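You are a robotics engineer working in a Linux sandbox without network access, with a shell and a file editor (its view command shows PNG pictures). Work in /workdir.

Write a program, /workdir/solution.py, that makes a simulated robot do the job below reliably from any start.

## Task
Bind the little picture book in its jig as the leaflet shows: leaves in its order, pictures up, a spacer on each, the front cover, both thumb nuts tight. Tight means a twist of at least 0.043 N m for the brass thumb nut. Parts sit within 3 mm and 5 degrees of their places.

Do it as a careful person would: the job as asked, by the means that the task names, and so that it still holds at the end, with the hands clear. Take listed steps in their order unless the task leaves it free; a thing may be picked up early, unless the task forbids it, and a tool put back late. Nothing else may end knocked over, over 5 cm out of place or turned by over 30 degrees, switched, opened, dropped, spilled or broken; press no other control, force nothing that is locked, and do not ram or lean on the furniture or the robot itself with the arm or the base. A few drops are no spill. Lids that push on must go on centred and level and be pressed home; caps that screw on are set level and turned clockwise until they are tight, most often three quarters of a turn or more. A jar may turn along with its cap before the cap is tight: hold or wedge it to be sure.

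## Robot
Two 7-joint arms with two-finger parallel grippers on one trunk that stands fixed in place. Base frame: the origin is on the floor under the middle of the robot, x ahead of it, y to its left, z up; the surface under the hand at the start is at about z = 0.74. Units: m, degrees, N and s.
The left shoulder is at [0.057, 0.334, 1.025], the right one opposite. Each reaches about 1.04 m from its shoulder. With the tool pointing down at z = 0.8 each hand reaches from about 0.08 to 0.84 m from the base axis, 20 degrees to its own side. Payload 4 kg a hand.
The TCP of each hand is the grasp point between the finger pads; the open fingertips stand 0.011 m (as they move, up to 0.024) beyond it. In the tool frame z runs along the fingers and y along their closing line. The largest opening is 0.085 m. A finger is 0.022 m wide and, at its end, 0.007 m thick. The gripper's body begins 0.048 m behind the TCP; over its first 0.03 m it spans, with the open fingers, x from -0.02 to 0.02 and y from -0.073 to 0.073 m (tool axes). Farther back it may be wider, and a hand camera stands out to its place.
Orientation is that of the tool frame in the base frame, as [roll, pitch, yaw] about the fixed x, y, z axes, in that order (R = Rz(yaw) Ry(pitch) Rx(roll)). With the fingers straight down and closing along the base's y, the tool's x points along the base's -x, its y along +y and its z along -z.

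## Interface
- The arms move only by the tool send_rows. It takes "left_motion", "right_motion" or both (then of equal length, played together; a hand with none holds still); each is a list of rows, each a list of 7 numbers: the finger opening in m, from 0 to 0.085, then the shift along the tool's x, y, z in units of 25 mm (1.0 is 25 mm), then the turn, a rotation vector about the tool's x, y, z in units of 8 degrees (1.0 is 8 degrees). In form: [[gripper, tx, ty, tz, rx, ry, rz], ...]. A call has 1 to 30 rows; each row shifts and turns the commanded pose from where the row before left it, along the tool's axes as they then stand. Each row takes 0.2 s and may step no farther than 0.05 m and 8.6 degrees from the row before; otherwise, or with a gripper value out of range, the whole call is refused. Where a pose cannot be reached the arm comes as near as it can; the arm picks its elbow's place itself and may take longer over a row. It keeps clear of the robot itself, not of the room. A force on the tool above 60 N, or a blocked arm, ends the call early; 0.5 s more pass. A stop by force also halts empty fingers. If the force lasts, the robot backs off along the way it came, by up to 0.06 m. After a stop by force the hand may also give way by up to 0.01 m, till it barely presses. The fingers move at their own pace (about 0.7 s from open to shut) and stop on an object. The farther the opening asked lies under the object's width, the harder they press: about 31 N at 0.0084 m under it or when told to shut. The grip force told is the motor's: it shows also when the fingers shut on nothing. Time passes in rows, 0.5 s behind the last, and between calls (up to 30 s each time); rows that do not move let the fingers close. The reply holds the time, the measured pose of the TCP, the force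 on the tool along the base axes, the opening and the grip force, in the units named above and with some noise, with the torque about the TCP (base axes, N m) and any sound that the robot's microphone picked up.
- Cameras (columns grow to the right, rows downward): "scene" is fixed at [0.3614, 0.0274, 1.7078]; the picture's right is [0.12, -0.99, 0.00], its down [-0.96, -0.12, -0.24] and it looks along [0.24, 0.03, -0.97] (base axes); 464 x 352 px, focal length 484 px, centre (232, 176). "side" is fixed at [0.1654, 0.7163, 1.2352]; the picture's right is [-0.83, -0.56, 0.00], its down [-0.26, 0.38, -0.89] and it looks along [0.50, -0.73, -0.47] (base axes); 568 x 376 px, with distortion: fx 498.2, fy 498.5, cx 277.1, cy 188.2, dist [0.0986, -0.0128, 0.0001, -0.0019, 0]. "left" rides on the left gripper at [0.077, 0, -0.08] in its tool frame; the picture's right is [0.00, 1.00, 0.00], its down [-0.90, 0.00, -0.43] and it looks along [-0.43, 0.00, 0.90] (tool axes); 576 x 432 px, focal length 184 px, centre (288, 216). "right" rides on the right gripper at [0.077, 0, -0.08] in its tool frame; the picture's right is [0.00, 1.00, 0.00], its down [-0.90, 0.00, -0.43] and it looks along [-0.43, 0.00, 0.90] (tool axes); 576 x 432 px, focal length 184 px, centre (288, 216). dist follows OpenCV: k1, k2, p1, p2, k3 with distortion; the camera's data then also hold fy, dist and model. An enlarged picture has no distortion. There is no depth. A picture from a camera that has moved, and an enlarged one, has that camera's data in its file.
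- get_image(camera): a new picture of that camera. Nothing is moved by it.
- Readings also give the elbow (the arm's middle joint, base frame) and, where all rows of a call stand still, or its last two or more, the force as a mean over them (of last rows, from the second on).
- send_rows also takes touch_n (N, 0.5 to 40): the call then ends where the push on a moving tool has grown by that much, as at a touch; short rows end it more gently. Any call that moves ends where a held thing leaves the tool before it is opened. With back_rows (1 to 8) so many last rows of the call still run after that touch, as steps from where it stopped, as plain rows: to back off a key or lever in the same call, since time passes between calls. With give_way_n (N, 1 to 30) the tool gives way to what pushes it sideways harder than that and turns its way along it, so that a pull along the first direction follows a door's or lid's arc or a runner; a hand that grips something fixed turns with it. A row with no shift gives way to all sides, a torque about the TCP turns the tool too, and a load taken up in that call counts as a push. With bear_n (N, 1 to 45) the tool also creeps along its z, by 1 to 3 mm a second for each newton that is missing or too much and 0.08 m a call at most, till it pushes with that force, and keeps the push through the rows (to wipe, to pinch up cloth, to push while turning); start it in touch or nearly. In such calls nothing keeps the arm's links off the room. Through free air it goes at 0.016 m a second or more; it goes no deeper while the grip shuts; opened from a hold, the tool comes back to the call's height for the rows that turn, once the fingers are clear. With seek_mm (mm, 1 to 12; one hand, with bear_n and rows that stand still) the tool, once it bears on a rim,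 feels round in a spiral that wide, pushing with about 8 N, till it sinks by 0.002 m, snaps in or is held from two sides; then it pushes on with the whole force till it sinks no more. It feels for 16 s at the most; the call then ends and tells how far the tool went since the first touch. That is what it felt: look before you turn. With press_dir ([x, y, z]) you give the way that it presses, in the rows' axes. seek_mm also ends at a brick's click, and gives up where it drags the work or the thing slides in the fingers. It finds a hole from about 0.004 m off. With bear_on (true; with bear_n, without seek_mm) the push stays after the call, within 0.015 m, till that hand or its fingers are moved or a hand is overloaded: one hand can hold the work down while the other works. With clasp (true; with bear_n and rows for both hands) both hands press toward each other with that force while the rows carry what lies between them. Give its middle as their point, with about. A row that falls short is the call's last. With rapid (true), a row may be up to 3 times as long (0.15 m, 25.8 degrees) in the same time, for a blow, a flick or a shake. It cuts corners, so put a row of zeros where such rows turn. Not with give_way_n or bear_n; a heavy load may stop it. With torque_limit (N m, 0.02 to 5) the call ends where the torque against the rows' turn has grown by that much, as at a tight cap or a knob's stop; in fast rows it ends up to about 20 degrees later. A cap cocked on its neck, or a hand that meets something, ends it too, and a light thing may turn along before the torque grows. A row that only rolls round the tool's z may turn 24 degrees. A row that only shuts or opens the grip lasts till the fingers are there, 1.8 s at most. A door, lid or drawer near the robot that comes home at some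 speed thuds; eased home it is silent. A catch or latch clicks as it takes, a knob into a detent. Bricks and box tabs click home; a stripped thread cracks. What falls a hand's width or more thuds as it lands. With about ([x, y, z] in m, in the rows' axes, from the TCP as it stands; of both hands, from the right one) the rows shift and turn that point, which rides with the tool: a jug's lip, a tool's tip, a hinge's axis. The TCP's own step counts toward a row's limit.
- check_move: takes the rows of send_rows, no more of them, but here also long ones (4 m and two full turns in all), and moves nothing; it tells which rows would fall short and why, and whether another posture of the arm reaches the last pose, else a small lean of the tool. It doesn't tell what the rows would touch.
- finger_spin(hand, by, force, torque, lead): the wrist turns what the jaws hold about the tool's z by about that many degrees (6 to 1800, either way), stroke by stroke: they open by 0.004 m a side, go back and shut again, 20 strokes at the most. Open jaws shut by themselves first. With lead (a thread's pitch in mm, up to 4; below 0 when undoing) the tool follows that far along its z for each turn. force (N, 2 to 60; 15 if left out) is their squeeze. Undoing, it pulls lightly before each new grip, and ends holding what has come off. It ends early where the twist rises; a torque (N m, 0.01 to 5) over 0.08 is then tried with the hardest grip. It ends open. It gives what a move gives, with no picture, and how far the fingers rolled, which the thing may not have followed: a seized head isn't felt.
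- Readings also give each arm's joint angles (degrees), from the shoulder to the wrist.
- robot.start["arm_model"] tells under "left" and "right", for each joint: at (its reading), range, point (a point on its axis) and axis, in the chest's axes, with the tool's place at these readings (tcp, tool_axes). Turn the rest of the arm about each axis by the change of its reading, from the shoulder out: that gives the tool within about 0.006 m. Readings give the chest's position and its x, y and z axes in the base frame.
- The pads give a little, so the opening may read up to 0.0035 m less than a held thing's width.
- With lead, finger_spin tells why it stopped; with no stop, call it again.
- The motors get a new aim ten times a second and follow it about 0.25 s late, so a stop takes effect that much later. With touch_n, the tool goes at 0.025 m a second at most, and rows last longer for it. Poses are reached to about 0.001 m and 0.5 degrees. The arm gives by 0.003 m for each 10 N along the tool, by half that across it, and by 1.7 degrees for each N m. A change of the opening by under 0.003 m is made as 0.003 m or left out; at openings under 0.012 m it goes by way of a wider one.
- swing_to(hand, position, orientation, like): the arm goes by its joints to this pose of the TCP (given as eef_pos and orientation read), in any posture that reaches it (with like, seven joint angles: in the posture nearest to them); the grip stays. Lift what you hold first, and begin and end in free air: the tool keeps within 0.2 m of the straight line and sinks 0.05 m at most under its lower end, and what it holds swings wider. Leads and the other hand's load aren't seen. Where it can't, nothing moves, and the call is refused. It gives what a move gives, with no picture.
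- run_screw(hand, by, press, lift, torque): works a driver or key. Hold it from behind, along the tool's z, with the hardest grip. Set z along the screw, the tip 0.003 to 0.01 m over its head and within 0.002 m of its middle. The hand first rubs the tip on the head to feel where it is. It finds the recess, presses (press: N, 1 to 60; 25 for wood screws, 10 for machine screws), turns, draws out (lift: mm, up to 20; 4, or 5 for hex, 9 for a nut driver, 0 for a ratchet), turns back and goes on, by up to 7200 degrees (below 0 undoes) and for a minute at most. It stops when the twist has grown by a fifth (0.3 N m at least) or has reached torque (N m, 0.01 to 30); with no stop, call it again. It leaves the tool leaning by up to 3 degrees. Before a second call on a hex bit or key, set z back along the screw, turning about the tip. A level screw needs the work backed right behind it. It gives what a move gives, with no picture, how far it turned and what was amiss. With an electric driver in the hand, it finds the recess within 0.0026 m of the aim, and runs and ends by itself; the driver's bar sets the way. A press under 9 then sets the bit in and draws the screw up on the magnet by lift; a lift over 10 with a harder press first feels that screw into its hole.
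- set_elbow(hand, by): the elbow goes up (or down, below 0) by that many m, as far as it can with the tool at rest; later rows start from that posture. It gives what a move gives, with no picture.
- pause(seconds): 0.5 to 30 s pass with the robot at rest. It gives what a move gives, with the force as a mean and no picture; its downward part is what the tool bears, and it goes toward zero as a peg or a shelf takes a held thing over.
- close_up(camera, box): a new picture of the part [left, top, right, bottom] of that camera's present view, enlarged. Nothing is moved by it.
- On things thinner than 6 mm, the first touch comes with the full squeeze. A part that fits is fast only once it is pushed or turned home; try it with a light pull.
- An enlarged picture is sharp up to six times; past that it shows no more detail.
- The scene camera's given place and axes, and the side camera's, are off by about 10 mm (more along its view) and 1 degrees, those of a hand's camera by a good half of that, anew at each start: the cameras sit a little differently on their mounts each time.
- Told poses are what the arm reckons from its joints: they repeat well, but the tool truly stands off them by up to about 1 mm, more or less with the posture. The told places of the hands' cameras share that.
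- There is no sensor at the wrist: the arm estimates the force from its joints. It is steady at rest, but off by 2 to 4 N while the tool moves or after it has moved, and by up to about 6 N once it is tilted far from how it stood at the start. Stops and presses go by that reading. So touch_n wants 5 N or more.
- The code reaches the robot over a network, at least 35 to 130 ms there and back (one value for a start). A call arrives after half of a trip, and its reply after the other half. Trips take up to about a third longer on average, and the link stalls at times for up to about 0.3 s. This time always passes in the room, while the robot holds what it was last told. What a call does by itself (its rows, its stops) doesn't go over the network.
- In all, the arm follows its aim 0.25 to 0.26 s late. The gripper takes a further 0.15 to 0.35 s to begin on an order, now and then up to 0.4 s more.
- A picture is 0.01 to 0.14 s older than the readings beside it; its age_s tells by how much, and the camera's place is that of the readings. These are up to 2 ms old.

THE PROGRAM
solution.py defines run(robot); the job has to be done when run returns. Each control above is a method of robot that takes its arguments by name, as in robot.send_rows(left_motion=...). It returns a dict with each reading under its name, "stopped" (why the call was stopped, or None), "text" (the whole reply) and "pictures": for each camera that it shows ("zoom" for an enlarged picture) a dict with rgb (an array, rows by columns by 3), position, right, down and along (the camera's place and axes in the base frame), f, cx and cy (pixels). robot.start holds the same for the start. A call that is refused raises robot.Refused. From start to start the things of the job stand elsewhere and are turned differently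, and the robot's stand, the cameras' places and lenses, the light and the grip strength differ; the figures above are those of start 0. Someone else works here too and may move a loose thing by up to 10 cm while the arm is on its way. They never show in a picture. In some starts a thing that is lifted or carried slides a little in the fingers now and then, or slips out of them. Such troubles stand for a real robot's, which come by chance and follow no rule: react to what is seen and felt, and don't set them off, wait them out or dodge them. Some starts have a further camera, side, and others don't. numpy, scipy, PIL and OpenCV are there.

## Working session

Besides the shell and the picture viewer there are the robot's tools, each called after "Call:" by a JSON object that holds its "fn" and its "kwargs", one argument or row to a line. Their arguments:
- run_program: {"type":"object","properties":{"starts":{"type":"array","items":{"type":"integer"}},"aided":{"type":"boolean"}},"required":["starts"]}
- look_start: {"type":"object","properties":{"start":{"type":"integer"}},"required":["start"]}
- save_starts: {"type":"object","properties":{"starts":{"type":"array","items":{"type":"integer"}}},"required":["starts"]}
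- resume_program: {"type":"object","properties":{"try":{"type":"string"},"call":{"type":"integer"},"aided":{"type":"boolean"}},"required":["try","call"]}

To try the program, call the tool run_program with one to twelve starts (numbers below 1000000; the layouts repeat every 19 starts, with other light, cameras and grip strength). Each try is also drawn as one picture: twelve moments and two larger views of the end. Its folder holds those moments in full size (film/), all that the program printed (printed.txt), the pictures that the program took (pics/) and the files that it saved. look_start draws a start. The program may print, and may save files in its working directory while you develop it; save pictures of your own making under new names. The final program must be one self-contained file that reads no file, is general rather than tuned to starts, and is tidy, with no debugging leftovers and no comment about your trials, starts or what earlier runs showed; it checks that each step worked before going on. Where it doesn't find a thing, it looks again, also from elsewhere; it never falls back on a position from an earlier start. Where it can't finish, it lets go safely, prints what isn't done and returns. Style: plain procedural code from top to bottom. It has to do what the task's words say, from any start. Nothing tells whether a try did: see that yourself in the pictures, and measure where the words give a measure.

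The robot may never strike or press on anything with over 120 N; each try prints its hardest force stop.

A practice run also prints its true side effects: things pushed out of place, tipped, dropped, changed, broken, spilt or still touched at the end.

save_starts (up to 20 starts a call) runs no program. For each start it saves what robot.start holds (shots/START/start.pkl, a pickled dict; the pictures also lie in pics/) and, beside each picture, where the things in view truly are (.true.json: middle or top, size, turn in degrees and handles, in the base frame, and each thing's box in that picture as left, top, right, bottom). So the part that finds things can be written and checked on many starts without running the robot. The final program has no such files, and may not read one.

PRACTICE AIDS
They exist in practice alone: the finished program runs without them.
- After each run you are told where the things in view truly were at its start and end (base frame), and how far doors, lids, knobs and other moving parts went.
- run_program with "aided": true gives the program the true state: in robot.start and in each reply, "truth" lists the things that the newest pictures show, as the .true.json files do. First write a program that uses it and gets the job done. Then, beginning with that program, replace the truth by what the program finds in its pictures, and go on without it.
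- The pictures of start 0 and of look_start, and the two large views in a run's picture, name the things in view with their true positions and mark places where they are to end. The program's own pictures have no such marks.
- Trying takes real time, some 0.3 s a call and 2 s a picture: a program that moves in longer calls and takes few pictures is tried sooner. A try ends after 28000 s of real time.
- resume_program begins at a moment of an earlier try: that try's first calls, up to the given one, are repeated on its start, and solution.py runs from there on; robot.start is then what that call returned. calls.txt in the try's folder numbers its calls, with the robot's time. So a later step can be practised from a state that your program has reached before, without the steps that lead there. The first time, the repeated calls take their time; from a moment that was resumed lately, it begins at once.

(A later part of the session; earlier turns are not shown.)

View /tmp/m.png

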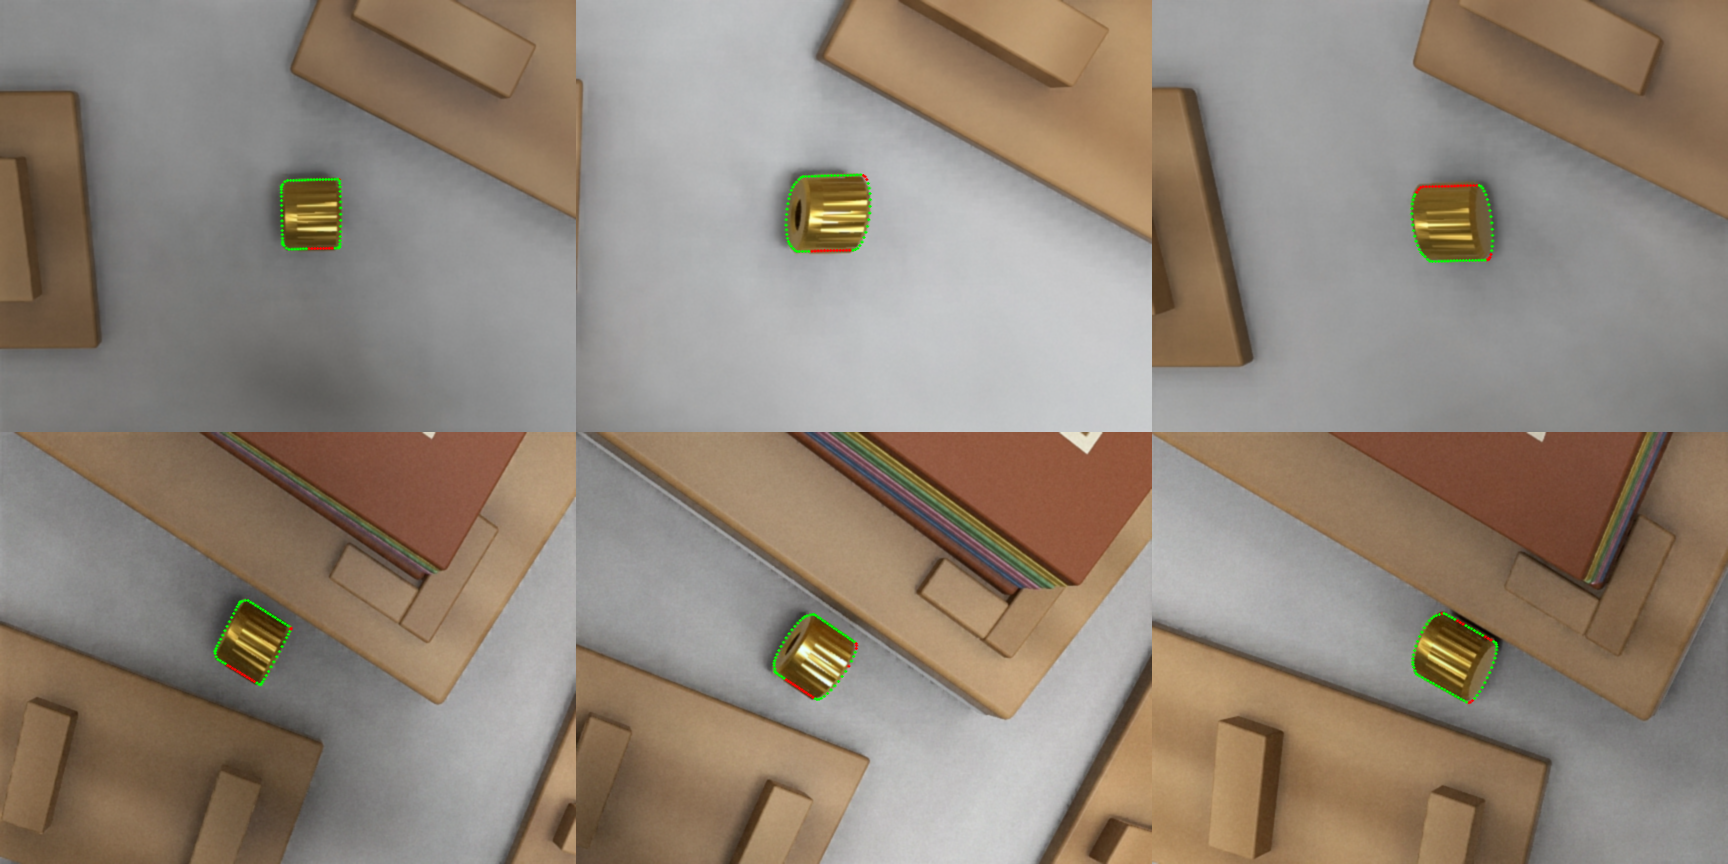

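```bash
cd /workdir && cat src/p1.py
```

```text
"""Bind the picture book in its jig, guided by the two hand cameras.

Poses are 4 x 4 matrices in metres; the sizes of the parts are in millimetres.
A flat part's frame lies on its underside midway between its holes, with x toward
the punched end. The jig's frame is that of a leaf lying on the back cover.
A nut's frame lies in the middle of its open end.
"""
from itertools import product
from types import SimpleNamespace

import cv2
import numpy as np
from numpy.linalg import inv, norm
from scipy.optimize import least_squares
from scipy.spatial.transform import Rotation

MM = 0.001
TABLE = 0.74
REST = TABLE + 0.014
HANDS = ("left", "right")
SIDE = {"left": 1, "right": -1}
MID_HEADING = {"left": -50, "right": 50}    # camera direction at the middle of the last joint's range
REACH = 0.728                               # shoulder to wrist, with the elbow still bent
CLEAR = TABLE + 0.062                       # just above the posts and nuts

LEAVES = ("blue", "pink", "green", "yellow")
NAMES = {"jig": "jig", "spacer": "spacer", "cover": "front cover", "back": "back cover", "nut": "thumb nut",
         **{colour: colour + " leaf" for colour in LEAVES}}
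NEAR, FAR, STEP, HALF = 11.0, -105.0, -12.0, 28.0
HOLE_Y, HOLE_R = 20.0, 3.25
STUB, LEAF, SPACER, COVER = 2.0, 4.5, 2.2, 4.0
SPACER_HALF = 10.5
STACK = len(LEAVES) * LEAF
PICTURE = (-97.3, -21.0, 22.6)
LABEL = (-92.4, -30.0, 13.1)
JIG = (-122.7, 28.7, 44.8)
JIG_TOP, JIG_FOOT = -4.0, -17.0
POST_R, POST_TOP = 2.5, 29.3
NUT_R, NUT_H = 6.8, 12.0
PITCH, THREAD = 0.8, 4.8                    # a nut's travel in one turn, and from the tip down to the cover
SEATED = 3.2                                # the most that a nut on the cover can seem to be above it
TIGHT = 0.08                                # N m, well over what the job asks
STROKE = 96                                 # degrees that a leaning hand turns a nut at a time
PAD = 11.0                                  # half the width of a finger
GAP = 0.007                                 # how much wider than a flat part the fingers open

# The board and the ridges that a waiting part lies on, as boxes in its frame.
SPACER_REST = [((-16, -26, -14), (16, 26, -8)), ((-5, -14, -8), (5, 14, 0))]
LEAF_REST = [((-98, -24, -14), (-2, 24, -8)), ((-87, -17, -8), (-77, 17, 0)), ((-23, -17, -8), (-13, 17, 0))]

# Log chromaticity of each material against the white table.
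TINT = {
    "blue": (-0.30, 0.02, 0.28), "pink": (0.16, -0.15, -0.01), "green": (-0.09, 0.20, -0.11),
    "yellow": (0.29, 0.18, -0.47), "cover": (0.45, -0.05, -0.40), "back": (0.45, -0.05, -0.40),
    "jig": (0.24, 0.04, -0.28), "nut": (0.40, 0.19, -0.59), "spacer": (0.0, 0.0, 0.0),
}

S = SimpleNamespace()


class Setback(Exception):
    """A step did not work as planned."""


# ---------------------------------------------------------------- geometry

def pose(R=np.eye(3), p=(0, 0, 0)):
    T = np.eye(4)
    T[:3, :3], T[:3, 3] = R, p
    return T


def shift(x=0.0, y=0.0, z=0.0):
    return pose(p=(x, y, z))


def rot(axis, degrees):
    return Rotation.from_euler(axis, degrees, degrees=True).as_matrix()


def nudge(v):
    return pose(Rotation.from_rotvec(v[3:]).as_matrix(), v[:3])


def apply(T, points):
    return np.asarray(points, float) @ T[:3, :3].T + T[:3, 3]


def grid(xs, ys, zs):
    return np.array(list(product(xs, ys, zs)), float)


def yaw_of(T):
    return np.degrees(np.arctan2(T[1, 0], T[0, 0]))


def slant(T):
    return np.degrees(np.arccos(np.clip(T[2, 2], -1, 1)))


def level(T):
    return pose(rot("z", yaw_of(T)), T[:3, 3])


def downward(heading, lean=0.0):
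    """Fingers down, the camera toward heading, the wrist leaning away from the camera."""
    return rot("z", heading) @ rot("y", -lean) @ rot("x", 180)


def heading_of(hand, T):
    heading = np.degrees(np.arctan2(T[0, 1], -T[1, 1]))
    return MID_HEADING[hand] + (heading - MID_HEADING[hand] + 180) % 360 - 180


def fingertip(opening):
    """How far the fingertips stand beyond the TCP at this opening, in mm."""
    return np.sqrt(57.15 ** 2 - (opening / MM / 2 - 5.4) ** 2) - 32.7


def fingertips(T, opening):
    half = opening / MM / 2
    return apply(T, grid((-PAD, PAD), (-half, half), [fingertip(opening)]) * MM)


def bounds(kind):
    """The box around a part, in mm."""
    if kind == "jig":
        return np.array([[JIG[0], -JIG[2], JIG_FOOT], [JIG[1], JIG[2], POST_TOP]])
    if kind == "nut":
        return np.array([[-NUT_R, -NUT_R, 0], [NUT_R, NUT_R, NUT_H]])
    if kind == "spacer":
        return np.array([[-SPACER_HALF, -HALF, 0], [SPACER_HALF, HALF, SPACER]])
    return np.array([[FAR, -HALF, 0], [NEAR, HALF, LEAF if kind in LEAVES else COVER]])


def corners(kind, T, margin=0.0):
    return apply(T, grid(*(bounds(kind) + [[-margin], [margin]]).T) * MM)


def middle(kind, T):
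    return corners(kind, T).mean(0)


def end_for_end(kind, T):
    return T @ pose(rot("z", 180), (bounds(kind)[:, 0].sum() * MM, 0, 0))


# ---------------------------------------------------------------- moving

def tool(hand):
    R = Rotation.from_euler("xyz", S.reading[hand + "_orientation"], degrees=True).as_matrix()
    return pose(R, S.reading[hand + "_eef_pos"])


def opening(hand):
    return S.reading[hand + "_grip_width"]


def stretch(hand, T):
    return norm(apply(T, (0, 0, -S.hand_length)) - S.shoulder[hand])


def drawn_in(hand, T):
    """This pose, drawn toward the shoulder if the arm is too short for it."""
    arm = apply(T, (0, 0, -S.hand_length)) - S.shoulder[hand]
    share = np.sqrt((REACH + 0.002) ** 2 - arm[2] ** 2) / norm(arm[:2])
    return shift(*arm[:2] * min(0.0, share - 1)) @ T


def path(hand, start, goal, step):
    """Poses along a straight line, turning the way round that the last joint allows."""
    h0, h1 = heading_of(hand, start), heading_of(hand, goal)
    R0 = rot("z", -h0) @ start[:3, :3]
    turn = Rotation.from_matrix(rot("z", -h1) @ goal[:3, :3] @ R0.T).as_rotvec()
    way = goal[:3, 3] - start[:3, 3]
    count = int(np.ceil(max(norm(way) / step, (abs(h1 - h0) + np.degrees(norm(turn))) / 8, 1)))
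    return [pose(rot("z", h0 + s * (h1 - h0)) @ Rotation.from_rotvec(s * turn).as_matrix() @ R0,
                 start[:3, 3] + s * way) for s in np.arange(1, count + 1) / count]


def follow(hand, poses, **options):
    """Send the hand through these poses; gives the reason if it stopped early."""
    for first in range(0, len(poses), 30):
        chain = [S.aim[hand]] + poses[first:first + 30]
        rows = []
        for a, b in zip(chain, chain[1:]):
            d = inv(a) @ b
            turn = Rotation.from_matrix(d[:3, :3]).as_rotvec(degrees=True)
            rows.append([float(v) for v in (S.jaw[hand], *(d[:3, 3] / 0.025), *(turn / 8))])
        S.reading = S.robot.send_rows(**{hand + "_motion": rows}, **options)
        now, goal = tool(hand), chain[-1]
        off = inv(goal) @ now
        near = norm(off[:3, 3]) < 0.003 and Rotation.from_matrix(off[:3, :3]).magnitude() < 0.03
        if S.reading["stopped"] or not near:
            S.aim[hand] = now
        else:
            S.aim[hand] = goal @ nudge(0.1 * np.r_[off[:3, 3], Rotation.from_matrix(off[:3, :3]).as_rotvec()])
        if S.reading["stopped"]:
            return S.reading["stopped"]
    return None


def move(hand, goal, step=0.027):
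    """Go to a pose through free air."""
    goal = drawn_in(hand, goal)
    for _ in range(3):
        stopped = follow(hand, [drawn_in(hand, T) for T in path(hand, S.aim[hand], goal, step)])
        if stopped:
            raise Setback(f"the {hand} hand was stopped: {stopped}")
        if norm((S.aim[hand] - goal)[:3, 3]) < 0.001 and np.abs(S.aim[hand] - goal).max() < 0.02:
            return
    raise Setback(f"the {hand} hand falls short of its aim")


def creep(hand, goal, step=0.003, touch=6):
    """Go slowly toward a pose until something is felt; gives how far short it ended."""
    stopped = follow(hand, path(hand, S.aim[hand], goal, step), touch_n=touch)
    short = norm(tool(hand)[:3, 3] - goal[:3, 3])
    if short > 0.002 and not stopped:       # the touch came so late that the arm still presses toward the goal
        S.aim[hand] = goal
        follow(hand, [tool(hand)])
    return short


def set_jaw(hand, width):
    S.jaw[hand] = float(np.clip(width, 0, 0.085))
    follow(hand, [S.aim[hand]] * 2)


def raised(hand, T, height):
    """This pose, lifted if need be till the fingertips and their load are at that height."""
    points = fingertips(T, 0.03)
    if S.held and S.held.hand == hand:
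        points = np.vstack([points, corners(S.held.kind, T @ S.held.pose)])
    return shift(z=max(0.0, height - points[:, 2].min())) @ T


def travel(hand, goal, height=CLEAR):
    """Up to a safe height, across, and down to the goal."""
    for stop in (raised(hand, S.aim[hand], height), raised(hand, goal, height), goal):
        if np.abs(stop - S.aim[hand]).max() > 0.002:
            move(hand, stop)


def steer(hand, goal, lead_in):
    """Come down on a pose from a little above; gives the aim that makes up for the joints' friction."""
    move(hand, shift(z=lead_in) @ goal)
    move(hand, goal, 0.003)
    return pose(p=goal[:3, 3] - tool(hand)[:3, 3]) @ S.aim[hand]


def parking(hand):
    return pose(downward(MID_HEADING[hand]), (0.36, 0.40 * SIDE[hand], TABLE + 0.27))


def park(hand):
    if norm(S.aim[hand][:3, 3] - parking(hand)[:3, 3]) > 0.01:
        travel(hand, parking(hand), TABLE + 0.17)


def use(hand):
    """Make room for this hand by parking the other."""
    park(HANDS[1 - HANDS.index(hand)])


def possible(hand, T):
    """Is this pose within the arm's reach and clear of the table and the leaflet?"""
    bulk = apply(T, np.vstack([grid((60, 100), (-20, 20), (-62, -100)), grid([95], (-50, 50), [-130]),
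                               grid((-55, 20), (-30, 30), [-60]), grid([0], (-73, 73), [-30])]) * MM)
    across, _, above = apply(inv(S.leaflet), bulk).T
    return (stretch(hand, T) < REACH and abs(heading_of(hand, T) - MID_HEADING[hand]) < 150
            and bulk[:, 2].min() > TABLE + 0.03 and not np.any((abs(across) < 0.225) & (above < 0.012)))


def strain(hand, stops):
    """How awkward these poses are for an arm; infinite if one cannot be taken."""
    if not all(stretch(hand, T) < REACH for T in stops) or not all(possible(hand, T) for T in stops):
        return np.inf
    longest = max(stretch(hand, T) for T in stops)
    twist = max(abs(heading_of(hand, T) - MID_HEADING[hand]) for T in stops)
    return twist / 60 + 30 * longest + 600 * max(0.0, longest - 0.705)


def ranked(options):
    """The options whose cost, their first item, is finite, cheapest first."""
    return sorted((option for option in options if np.isfinite(option[0])), key=lambda option: option[0])


def unfold(hand):
    """Park an arm with its elbow out and every joint far from its ends."""
    goal = parking(hand)
    angles = Rotation.from_matrix(goal[:3, :3]).as_euler("xyz", degrees=True)
    try:
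        S.reading = S.robot.swing_to(hand=hand, position=goal[:3, 3].tolist(), orientation=angles.tolist(),
                                     like=[-60, 25, -70, 105, 25, 70, 0])
    except S.robot.Refused:
        travel(hand, goal, TABLE + 0.2)
    S.aim[hand] = tool(hand)
```

```bash
cd /workdir && cat src/p2.py
```

```text
# ---------------------------------------------------------------- pictures

def camera_pose(picture):
    u, _, v = np.linalg.svd(np.stack([picture["right"], picture["down"], picture["along"]], 1))
    return pose(u @ v, picture["position"])


def pixels(lens, points):
    """Where points in the camera's frame fall in its picture."""
    depth = np.maximum(points[..., 2:], 0.001)
    return lens.centre + lens.f * points[..., :2] / depth


def sample(image, uv):
    flat = np.asarray(uv, np.float32).reshape(-1, uv.shape[-2], 2)
    values = cv2.remap(image, flat[..., 0], flat[..., 1], cv2.INTER_LINEAR, borderMode=cv2.BORDER_REPLICATE)
    return values.reshape(uv.shape[:-1] + (3,))


def tint(rgb):
    log = np.log(rgb + 6.0)
    return log - log.mean(-1, keepdims=True)


def tint_distance(rgb, wanted, spread=(0.85, 1.4)):
    """How unlike a colour is to the wanted tint, which shade makes deeper and glare paler."""
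    seen, wanted = tint(rgb), np.asarray(wanted)
    strength = np.clip(seen @ wanted / (wanted @ wanted + 1e-9), *spread)
    return norm(seen - strength[..., None] * wanted, axis=-1)


def white_balance(rgb):
    colours = cv2.blur(rgb.astype(np.float32), (5, 5)).reshape(-1, 3)
    colours = colours[(colours.max(1) < 250) & (norm(tint(colours), axis=1) < 0.25)]
    white = np.median(colours[colours.mean(1) >= np.percentile(colours.mean(1), 85)], 0)
    return white.mean() / white


def gripper_boxes(hand, T):
    """Boxes around the fingers, their links and the palm, as (pose, corner, corner) in mm."""
    half, tip = opening(hand) / MM / 2, fingertip(opening(hand))
    boxes = [(T, (-38, -45, -120), (32, 45, -47))]
    for s in (-1, 1):
        for x, y0, y1, z0, z1 in ((12.5, half - 1, half + 9, tip - 40, tip + 1),
                                  (10, half + 5, half + 22, tip - 48, tip - 12),
                                  (20, half + 2, half + 33, -50, tip - 36),
                                  (20, half / 2, half + 33, -60, tip - 52)):
            boxes.append((T, (-x, min(s * y0, s * y1), z0), (x, max(s * y0, s * y1), z1)))
    return boxes


def look(hand, points=None):
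    """A picture from a hand's camera, enlarged around these points."""
    lens = S.lens[hand]
    centre, half = lens.size / 2, lens.size / 2
    if points is not None:
        uv = pixels(lens, apply(inv(tool(hand) @ S.mount[hand] @ S.correction[hand]), points))
        low, high = np.clip(uv.min(0), 0, lens.size), np.clip(uv.max(0), 0, lens.size)
        half = lens.size / 2 * np.clip(((high - low) / lens.size).max(), 1 / 6, 1)
        centre = np.clip((low + high) / 2, half, lens.size - half)
    box = [int(round(v)) for v in (*(centre - half), *(centre + half))]
    picture = S.robot.close_up(camera=hand, box=box)["pictures"]["zoom"]
    told = camera_pose(picture)
    hand_pose = told @ inv(S.mount[hand])
    image = cv2.GaussianBlur((picture["rgb"] * lens.gain).astype(np.float32), (0, 0), 0.7)
    blockers = gripper_boxes(hand, hand_pose)
    if S.leaflet is not None:
        blockers.append((S.leaflet, (-220, -5, -8), (220, 345, -1)))
    return SimpleNamespace(image=image, f=picture["f"], centre=np.array([picture["cx"], picture["cy"]]) - 0.5,
                           told=told, camera=told @ S.correction[hand], tool=hand_pose, blockers=blockers)


def visible(view, points):
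    """Which points lie inside the picture with no blocker in front of them."""
    local = apply(inv(view.camera), points)
    uv = pixels(view, local)
    seen = (local[:, 2] > 0.02) & (uv > 3).all(1) & (uv < np.array(view.image.shape[1::-1]) - 4).all(1)
    for T, low, high in view.blockers:
        eye = apply(inv(T), view.camera[:3, 3]) / MM
        ray = apply(inv(T), points) / MM - eye + 1e-9
        a, b = (low - eye) / ray, (high - eye) / ray
        seen &= np.minimum(a, b).max(1) > np.minimum(np.maximum(a, b).min(1), 1)
    return seen


def rectify(view, points):
    """The picture's colours at a grid of points, and where they can be seen."""
    seen = visible(view, points[::3, ::3].reshape(-1, 3)).reshape(points[::3, ::3].shape[:2])
    seen = seen.repeat(3, 0).repeat(3, 1)[:points.shape[0], :points.shape[1]]
    return sample(view.image, pixels(view, apply(inv(view.camera), points))), seen


# ---------------------------------------------------------------- outlines of the parts
# An outline is an array of rows: point, direction along the edge, direction out of the material.

def edge(a, b, out):
    a, b = np.array(a, float), np.array(b, float)
    length = norm(b - a)
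    s = np.linspace(1 / length, 1 - 1 / length, max(2, int(length / 2)))[:, None]
    return np.hstack([a + s * (b - a), np.tile([*(b - a) / length, *out], (len(s), 1))])


def block_edges(x0, x1, y, low, high, eye):
    """Silhouette of a block's near end, far end and sides: the lower edge where a wall faces the eye."""
    walls = (((x1, -y), (x1, y), (1, 0)), ((x0, -y), (x0, y), (-1, 0)),
             ((x0, y), (x1, y), (0, 1)), ((x0, -y), (x1, -y), (0, -1)))
    edges = []
    for a, b, out in walls:
        z = low if np.dot(eye[:2] - a, out) > 0 else high
        edges.append(edge((*a, z), (*b, z), (*out, 0)))
    return edges


def print_edges(x0, x1, y, z, eye):
    return [e * [1, 1, 1, 1, 1, 1, -1, -1, 1] for e in block_edges(x0, x1, y, z, z, eye)]


def hole_edges(thickness, eye):
    """The rims of what shows through the two holes."""
    angle = (np.arange(28) + 0.5) * np.pi / 14
    radial = np.stack([np.cos(angle), np.sin(angle), 0 * angle], 1)
    edges = []
    for y in (-HOLE_Y, HOLE_Y):
        rim = (0, y, 0) + HOLE_R * radial
        rim[:, 2] = np.where(((eye - rim) * radial).sum(1) < 0, 0, thickness)
        other = rim + (eye - rim) * ((thickness - 2 * rim[:, 2]) / (eye[2] - rim[:, 2]))[:, None]
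        through = norm(other[:, :2] - (0, y), axis=1) < HOLE_R
        edges.append(np.hstack([rim, np.cross((0, 0, 1), radial), -radial])[through])
    return edges


def turned_edges(y, rings, eye, step):
    """Silhouette of a turned shape, given as rings of (radius, height)."""
    angles = np.arange(36) * np.pi / 18
    points = np.array([(r * np.cos(a), y + r * np.sin(a), z) for r, z in rings for a in angles])
    centre = points.mean(0)
    sight, *across = np.linalg.svd((centre - eye)[None])[2]
    flat = (points - eye) @ np.transpose(across) / ((points - eye) @ sight)[:, None]
    hull = points[cv2.convexHull(np.float32(flat * 1000), returnPoints=False).ravel()]
    rows = []
    for a, b in zip(hull, np.roll(hull, -1, 0)):
        out = np.cross(b - a, a - eye)
        out *= np.sign(out @ (a - centre)) / norm(out)
        count = max(1, int(norm(b - a) / step))
        rows += [(*(a + (k + 0.5) / count * (b - a)), *(b - a) / norm(b - a), *out) for k in range(count)]
    return np.array(rows)


def outlines(kind, eye):
    """A thing's outlines as seen from the eye, each with points that show its own colour."""
    if kind == "nut":
        rings = ((NUT_R, 0), (NUT_R, NUT_H - 1), (NUT_R - 1, NUT_H))
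        return [(turned_edges(0, rings, eye, 0.6), grid((-4, 0, 4), (-4, 0, 4), (2, 6)))]
    if kind == "jig":
        return [(np.vstack(block_edges(*JIG, JIG_FOOT, JIG_TOP, eye)),
                 np.vstack([grid(range(-115, 25, 6), (-41, 41), [JIG_TOP]),
                            grid((-119, 25), range(-36, 37, 6), [JIG_TOP])]))]
    if kind == "spacer":
        edges = block_edges(-SPACER_HALF, SPACER_HALF, HALF, 0, SPACER, eye) + hole_edges(SPACER, eye)
        return [(np.vstack(edges), grid((-4, 0, 4), range(-12, 13, 4), [SPACER]))]
    if kind == "back":
        edges = [side[9:-9] for side in block_edges(FAR, NEAR, HALF, 0, COVER, eye)]    # between the corner fences
    elif kind == "cover":
        edges = block_edges(FAR, NEAR, HALF, 0, COVER, eye) + hole_edges(COVER, eye) + print_edges(*LABEL, COVER, eye)
    else:
        stub = block_edges(STEP + 3, NEAR, HALF, 0, STUB, eye)
        edges = (block_edges(FAR, STEP, HALF, 0, LEAF, eye)[1:] + stub[:1] + stub[2:]
                 + hole_edges(STUB, eye) + print_edges(*PICTURE, LEAF, eye))
    return [(np.vstack(edges), grid((-16, -8, -4, 0, 4), range(-12, 13, 4), [STUB]))]


# ---------------------------------------------------------------- fitting outlines to a picture

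def find_edges(view, T, kind, reach):
    """Look across each visible outline point for where the thing's colour ends.

    Gives rows of: point, picture normal, the edge's place along it, found or not, pixels a metre.
    """
    local = inv(view.camera) @ T
    found = [np.zeros((0, 8))]
    for outline, inside in outlines(kind, inv(local)[:3, 3] / MM):
        outline = outline[visible(view, apply(T, outline[:, :3] * MM))]
        inside = inside[visible(view, apply(T, inside * MM))]
        if len(outline) < 3 or len(inside) < 3:
            continue
        points = outline[:, :3] * MM
        uv = pixels(view, apply(local, points))
        along = pixels(view, apply(local, points + 0.2 * MM * outline[:, 3:6])) - uv
        along /= norm(along, axis=1, keepdims=True) + 1e-9
        outward = pixels(view, apply(local, points + 0.2 * MM * outline[:, 6:])) - uv
        normal = along[:, ::-1] * (1, -1)
        normal *= np.sign((normal * outward).sum(1, keepdims=True))
        scale = view.f / np.median(apply(local, points)[:, 2])
        width = max(2.5, reach * scale)
        steps = np.arange(-int(width) - 4, int(width) + 5.0)
        profile = np.mean([sample(view.image, (uv + k * along)[:, None] + steps[:, None] * normal[:, None])
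                           for k in (-1, 0, 1)], 0)
        own = np.median(sample(view.image, pixels(view, apply(local, inside * MM))), 0)
        brass = kind == "nut"
        unlike = tint_distance(profile, TINT["nut"], (0.6, 2.2)) if brass else tint_distance(profile, tint(own))
        if kind == "spacer":
            unlike += 0.6 * np.maximum(0, np.log((profile.mean(-1) + 6) / (own.mean() + 6)) - 0.2)
        unlike = np.minimum(unlike, 0.45)
        rise = (unlike[:, 4:] + unlike[:, 3:-1] - unlike[:, 1:-3] - unlike[:, :-4]) / 2
        best = 1 + (rise * np.exp(-0.5 * (steps[2:-2] / width) ** 2))[:, 1:-1].argmax(1)
        each = np.arange(len(best))
        window = profile[each[:, None], best[:, None] + np.arange(-1, 6)]
        change = window[:, -1] - window[:, 0]
        if kind != "spacer":
            change -= 0.9 * np.outer(change @ own, own) / (own @ own + 1e-9)
        weight = np.maximum(0, (np.diff(window, axis=1) * change[:, None]).sum(2)) ** 2 + 1e-9
        place = (normal * uv).sum(1) + steps[best + 2] + weight @ np.arange(-2.5, 3) / weight.sum(1)
        right_colour = unlike[each, best] < 0.2 if brass else tint_distance(own, TINT[kind], (0.5, 3)) < 0.16
        found.append(np.column_stack([points, normal, place, (rise[each, best] > 0.06) & right_colour,
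                                      np.full(len(best), scale)]))
    return np.vstack(found)


def misfit(view, T, edges):
    """Distance in metres from each model point to the edge found for it."""
    uv = pixels(view, apply(inv(view.camera) @ T, edges[:, :3]))
    return ((uv * edges[:, 3:5]).sum(1) - edges[:, 5]) / edges[:, 7]


def fit(kind, guess, slack, views, reaches=(6, 4, 2.5, 1.5, 0.8, 0.6), least=0.35):
    """Fit a thing's pose to pictures.

    slack is how far off the guess may be (three values in mm, three in degrees), reaches are the
    ever narrower bands searched for edges, and least is the share of the outline that has to show.
    """
    def errors(v, edges):
        return np.concatenate([misfit(view, guess @ nudge(v), e) for view, e in zip(views, edges)])

    slack, v = np.array(slack) * np.repeat([MM, np.pi / 180], 3), np.zeros(6)
    for reach in np.array(reaches) * MM:
        edges = [find_edges(view, guess @ nudge(v), kind, reach) for view in views]
        used = [e[e[:, 6] > 0] for e in edges]
        if sum(len(e) for e in used) < 15:
            return SimpleNamespace(pose=guess, quality=0.0, edges=np.vstack(used))
        for _ in range(4):
            error = errors(v, used)
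            slope = np.stack([errors(v + d, used) - error for d in 1e-5 * np.eye(6)], 1) / 1e-5
            weight = 1 / (1 + (error / max(0.35 * reach, 0.4 * MM)) ** 2) ** 2 / (1.4 * reach) ** 2
            v -= np.linalg.solve(slope.T @ (slope * weight[:, None]) + np.diag(slack ** -2),
                                 slope.T @ (weight * error) + v / slack ** 2)
    T, error, edges = guess @ nudge(v), errors(v, edges), np.vstack(edges)
    matched = (edges[:, 6] > 0) & (abs(error) < np.maximum(0.4 * MM, 1 / edges[:, 7]))
    whole = sum(len(outline) for outline, _ in outlines(kind, (inv(T) @ views[0].camera)[:3, 3] / MM))
    return SimpleNamespace(pose=T, quality=matched.sum() / max(len(edges), least * whole), edges=edges[matched])


# ---------------------------------------------------------------- finding things

def template(kind, yaw, cell):
    """Weights that favour a thing's colour where it should be and punish it around."""
    low, high = bounds(kind)
    centre = (low + high) / 2
    radius = int((norm(high[:2] - centre[:2]) + 9) / cell)
    u, v = np.meshgrid(*[np.arange(-radius, radius + 1) * cell] * 2, indexing="ij")
    x, y, _ = np.moveaxis(np.stack([u, v, 0 * u], -1) @ rot("z", yaw) + centre, -1, 0)

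    def beyond(x0, x1, half):
        return np.maximum(np.maximum(x0 - x, x - x1), abs(y) - half)

    out = np.hypot(x, y) - NUT_R if kind == "nut" else beyond(low[0], high[0], high[1])
    own, other = out < -0.5, (out > 2.5) & (out < 8)
    if kind == "jig":
        own &= beyond(FAR, NEAR, HALF) > 3
    elif kind == "cover":
        own &= beyond(*LABEL) > 1
        other |= beyond(*LABEL) < -1
    elif kind in LEAVES:
        own &= beyond(*PICTURE) > 0
    return np.float32(own / own.sum() - other / other.sum())


def candidates(view, kind, count, height, cell=1.5):
    """Rough poses of the likeliest things of a kind in a picture, from a top-down map of its colour."""
    xs, ys = np.arange(0.3, 0.95, cell * MM), np.arange(-0.6, 0.6, cell * MM)
    colours, seen = rectify(view, np.stack(np.meshgrid(xs, ys, [height], indexing="ij"), -1)[:, :, 0])
    if kind == "spacer":
        shade = colours.mean(-1) / np.percentile(view.image.mean(-1), 92)
        match = np.exp(-(norm(tint(colours), axis=-1) / 0.16) ** 2) * np.clip((0.55 - shade) / 0.15, 0, 1)
    else:
        spread, tolerance = ((0.45, 2), 0.13) if kind == "nut" else ((0.8, 1.7), 0.08)
        match = np.exp(-(tint_distance(colours, TINT[kind], spread) / tolerance) ** 2)
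    match = np.float32(np.where(seen, match, 0.3))
    yaws = [0] if kind == "nut" else range(0, 360 if kind in LEAVES + ("cover",) else 180, 6)
    score, turn = np.full(match.shape, -1.0), np.zeros(match.shape)
    for yaw in yaws:
        value = cv2.filter2D(match, -1, template(kind, yaw, cell))
        turn[value > score] = yaw
        score = np.maximum(score, value)
    rough = []
    for _ in range(count):
        i, j = np.unravel_index(score.argmax(), score.shape)
        if score[i, j] < 0.3:
            break
        cv2.circle(score, (int(j), int(i)), int(min(bounds(kind)[1, :2]) * 1.8 / cell), -1.0, -1)
        centre = bounds(kind).mean(0) * MM
        top = JIG_TOP if kind == "jig" else bounds(kind)[1, 2]
        for flip in (0, 180) if kind in LEAVES + ("cover",) else (0,):
            rough.append(pose(rot("z", turn[i, j] + flip), (xs[i], ys[j], height)) @ shift(-centre[0], 0, -top * MM))
    return rough


def spot(hand, kind, count=1):
    """The things of a kind that this hand's camera makes out from where it is, best first."""
    height = {"jig": TABLE + 0.018, "nut": TABLE + 0.009}.get(kind, REST + 0.002)
    slacks = {"jig": [(20, 20, 15, 1, 1, 10)], "nut": [(20, 20, 2, 0.1, 0.1, 0.1), (40, 40, 40, 0.1, 0.1, 0.1)]}
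    found = []
    for guess in candidates(look(hand), kind, count + 3, height):
        places = [middle(kind, result.pose) for result in found]
        if len(places) >= count and all(norm(middle(kind, guess) - place) > 0.02 for place in places):
            break
        view = look(hand, corners(kind, guess, 16))
        results = [fit(kind, guess, slack, [view])
                   for slack in slacks.get(kind, [(20, 20, 15, 1, 1, 10), (30, 30, 30, 20, 20, 10)])]
        result = results[-1] if results[-1].quality > results[0].quality + 0.1 else results[0]
        if result.quality > (0.75 if kind == "nut" else 0.62) and TABLE - 0.015 < middle(kind, result.pose)[2] < CLEAR:
            found.append(result)
    distinct = []
    for result in sorted(found, key=lambda result: -result.quality):
        if all(norm(middle(kind, result.pose) - middle(kind, T)) > 0.01 for T in distinct):
            distinct.append(result.pose)
    return distinct


def vantage(point, aside=0.0, height=0.11):
    """The nearer hand, and a pose from which its camera looks down on a point."""
    hand = min(HANDS, key=lambda hand: norm(point - S.shoulder[hand]))
    bearing = np.degrees(np.arctan2(*(point - S.shoulder[hand])[1::-1]))
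    for back, lean in product((0.06, 0.1, 0.15, 0.2, 0.3), range(0, 33, 8)):
        T = pose(downward(bearing, lean), point + rot("z", bearing) @ (-back, aside, height))
        if possible(hand, T):
            return hand, T
    raise Setback("no camera can be brought there")


def visit(hand, T):
    """Bring an open, empty hand to a pose and let it settle for a picture."""
    use(hand)
    S.jaw[hand] = 0.085
    far = norm((T - S.aim[hand])[:3, 3]) > 0.2
    travel(hand, T, TABLE + 0.17 if far else CLEAR)
    follow(hand, [S.aim[hand]])
    return hand


def search(kind, near=None, wanted=lambda T: True, count=1):
    """Look for a thing around a place, then from one lookout after another."""
    lookouts = [] if near is None else [vantage(np.r_[near[:2], TABLE], aside, 0.16) for aside in (0, 0.08, -0.08)]
    for hand, heading, x, y in (("right", 180, 0.58, -0.05), ("left", 0, 0.58, 0.15), ("right", 180, 0.64, -0.25),
                                ("right", 150, 0.50, -0.15), ("left", -30, 0.50, 0.30), ("left", 0, 0.62, 0.05)):
        lookouts.append((hand, pose(downward(heading), (x, y, TABLE + 0.24))))
    for hand, lookout in lookouts:
        found = [T for T in spot(visit(hand, lookout), kind, count) if wanted(T)]
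        if found:
            return found
    raise Setback(f"the {NAMES[kind]} is nowhere to be seen")


def examine(kind, T):
    """The pose of a part that may lie anyhow, from three close views."""
    point, views = middle(kind, T), []
    slack = (15, 15, 15, 0.1, 0.1, 0.1) if kind == "nut" else (15, 15, 15, 12, 12, 8)
    for aside in (0, 0.06, -0.06):
        views.append(look(visit(*vantage(point, aside)), corners(kind, T, 20)))
        views[-1].blockers += posts()
        result = fit(kind, T, slack, views, (10, 8, 6, 4, 2.5, 1.5, 0.8, 0.6))
        T = result.pose if result.quality > 0.45 else T
    if result.quality < 0.55:
        raise Setback(f"the {NAMES[kind]} cannot be made out from close by")
    return T


def posts():
    return [(S.jig, (-3, y - 3, 0), (3, y + 3, POST_TOP)) for y in (-HOLE_Y, HOLE_Y)]


def post_tip(y):
    return pose(p=apply(S.jig, (0, y * MM, POST_TOP * MM)))


def find_tip(hand, tip):
    """The exact place of a post's tip, which shows as a plain disc; the book has some play in the jig."""
    view = look(hand, corners("nut", tip, 10))
    angles = np.arange(24) * np.pi / 12
    ring = np.stack([np.cos(angles), np.sin(angles), 0 * angles], 1)
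    places = grid(*[np.arange(-2.5, 2.51, 0.1)] * 2, [0])
    core, inside, outside = (
        np.log(6 + sample(view.image, pixels(view, apply(inv(view.camera) @ tip, (places[:, None] + r * ring) * MM))))
        for r in (0.5, 1.15, 1.7))
    rim, spots = (np.minimum(norm(colours - core.mean(1, keepdims=True), axis=2) / 0.3, 1).mean(1)
                  for colours in (outside, inside))
    return tip @ shift(*places[np.argmax(rim - spots)] * MM) if np.max(rim - spots) > 0.4 else tip


def measure_jig(hand, *blockers):
    """Bring the jig's pose up to date from a picture; tells whether enough of it showed."""
    view = look(hand, corners("jig", S.jig, 8))
    view.blockers += [(S.jig, (FAR - 2, -HALF - 2, -1), (NEAR + 2, HALF + 2, S.height + 1)), *blockers]
    result = fit("jig", S.jig, (6, 6, 0.6, 0.2, 0.2, 3), [view], least=0.3)
    if result.quality > 0.55:
        S.jig = level(result.pose)
    return result.quality > 0.55


def find_jig():
    """Measure the jig afresh, searching for it if it has been moved."""
    if measure_jig(visit(*vantage(middle("jig", S.jig)))):
        return
    T = level(search("jig", middle("jig", S.jig))[0])
    T[2, 3] = S.jig[2, 3]
    S.jig = T if T[:3, 0] @ S.jig[:3, 0] > 0 else end_for_end("jig", T)
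    measure_jig(visit(*vantage(middle("jig", S.jig))))


def orient_jig():
    """Tell the jig's ends apart: the posts break the plain colour of the back cover."""
    find_jig()
    view = look(vantage(middle("jig", S.jig))[0], corners("jig", S.jig, 8))
    feet = np.array([grid(range(-4, 5), y + np.arange(-4, 5), [0]) for y in (-HOLE_Y, HOLE_Y)]) * MM
    ends = [S.jig, end_for_end("jig", S.jig)]
    marks = [np.log(6 + sample(view.image, pixels(view, apply(inv(view.camera) @ T, feet)))).std(1).mean()
             for T in ends]
    if max(marks) < 3 * min(marks):
        raise Setback("the posts cannot be made out")
    S.jig = ends[np.argmax(marks)]


def calibrate(hand, kind, T):
    """Find how a hand's camera really sits, from views of one part as the hand turns over it."""
    def errors(v):
        for view, _ in shots:
            view.camera = view.told @ nudge(v[:6])
        seen = [misfit(view, T @ nudge(v[6:]), edges) / MM for view, edges in shots]
        return np.concatenate(seen + [v[:6] / np.repeat([0.006, 0.01], 3)])

    use(hand)
    centre = middle(kind, T)
    toward = (S.shoulder[hand] - centre) * (1, 1, 0)
    over = centre + toward * max(0.03, norm(toward) - 0.62) / norm(toward)
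    shots, v, scatter = [], np.zeros(12), np.inf
    for turn, lean, height in ((0, 0, 0.17), (0, 22, 0.11), (55, -18, 0.12), (115, 0, 0.11), (0, 0, 0.09),
                               (-55, -18, 0.12), (-115, 0, 0.11)):
        goal = pose(downward(MID_HEADING[hand] + turn, lean), over + (0, 0, height))
        if not possible(hand, goal):
            continue
        travel(hand, goal)
        follow(hand, [S.aim[hand]])
        view = look(hand, corners(kind, T @ nudge(v[6:]), 18))
        result = fit(kind, T @ nudge(v[6:]), (15, 15, 10, 2, 2, 5), [view], (12, 9, 6, 4, 2.5, 1.5, 0.8, 0.6))
        if result.quality > 0.7:
            shots.append((view, result.edges))
            solution = least_squares(errors, v, x_scale=0.001)
            v, scatter = solution.x, np.std(solution.fun)
            S.correction[hand] = nudge(v[:6])
    if len(shots) < 5 or scatter > 0.7:
        S.correction[hand] = np.eye(4)
        raise Setback(f"the {hand} camera's views of the {NAMES[kind]} disagree")


def leaflet_behind(jig):
    """The face of the leaflet that leans behind the jig: x across it, y up it, z out of it."""
    foot = middle("jig", jig)
    return pose(rot("y", 38) @ np.array([[0, 0, -1], [-1, 0, 0], [0, 1, 0]]), (foot[0] + 0.07, foot[1], TABLE))


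def read_leaflet():
    """The order of the leaves: each is drawn in full colour only in the step that adds it."""
    us, vs = np.arange(-0.36, 0.3, MM), np.arange(0.10, 0.36, MM)
    face = apply(S.leaflet, np.stack(np.meshgrid(us, vs, [0], indexing="ij"), -1)[:, :, 0])
    for hand, aside, back in (("left", 0.03, 0.13), ("right", -0.03, 0.13), ("left", 0.08, 0.18)):
        use(hand)
        travel(hand, pose(downward(0, 38), S.leaflet[:3, 3] + (-back, aside, 0.33)), TABLE + 0.17)
        colours, seen = rectify(look(hand, face[::50, ::37].reshape(-1, 3)), face)
        places = {}
        for colour in LEAVES:
            match = np.exp(-(tint_distance(colours, TINT[colour], (0.9, 3)) / 0.1) ** 2) * seen
            mass = cv2.GaussianBlur(np.float32(match), (0, 0), 14)
            i, j = np.unravel_index(mass.argmax(), mass.shape)
            peak = mass[i, j]
            cv2.circle(mass, (int(j), int(i)), 50, 0.0, -1)
            if peak > 0.05 and peak > 1.4 * mass.max():
                places[colour] = (i, j)
        if len(places) == len(LEAVES):
            S.leaflet = S.leaflet @ shift(np.mean([us[i] for i, _ in places.values()]) + 0.041)
            top = max(j for _, j in places.values())
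            return sorted(places, key=lambda colour: (round((top - places[colour][1]) / 95), places[colour][0]))
    raise Setback("the leaflet cannot be read")


def set_up(robot):
    S.robot, S.reading, S.leaflet, S.held = robot, robot.start, None, None
    S.top, S.height, S.misses = ("back", -COVER), 0.0, 0
    S.aim, S.jaw, S.lens, S.mount, S.correction, S.shoulder = {}, {}, {}, {}, {}, {}
    chest = pose(np.transpose(robot.start["chest axes"]), robot.start["chest position"])
    for hand in HANDS:
        picture = robot.start["pictures"][hand]
        arm = robot.start["arm_model"][hand]
        S.aim[hand], S.jaw[hand] = tool(hand), 0.085
        S.lens[hand] = SimpleNamespace(f=picture["f"], centre=np.array([picture["cx"], picture["cy"]]),
                                       size=np.array(picture["rgb"].shape[1::-1]), gain=white_balance(picture["rgb"]))
        S.mount[hand], S.correction[hand] = inv(tool(hand)) @ camera_pose(picture), np.eye(4)
        S.shoulder[hand] = apply(chest, arm["point"][1])
        S.hand_length = norm(np.subtract(arm["tcp"], arm["point"][5]))
```

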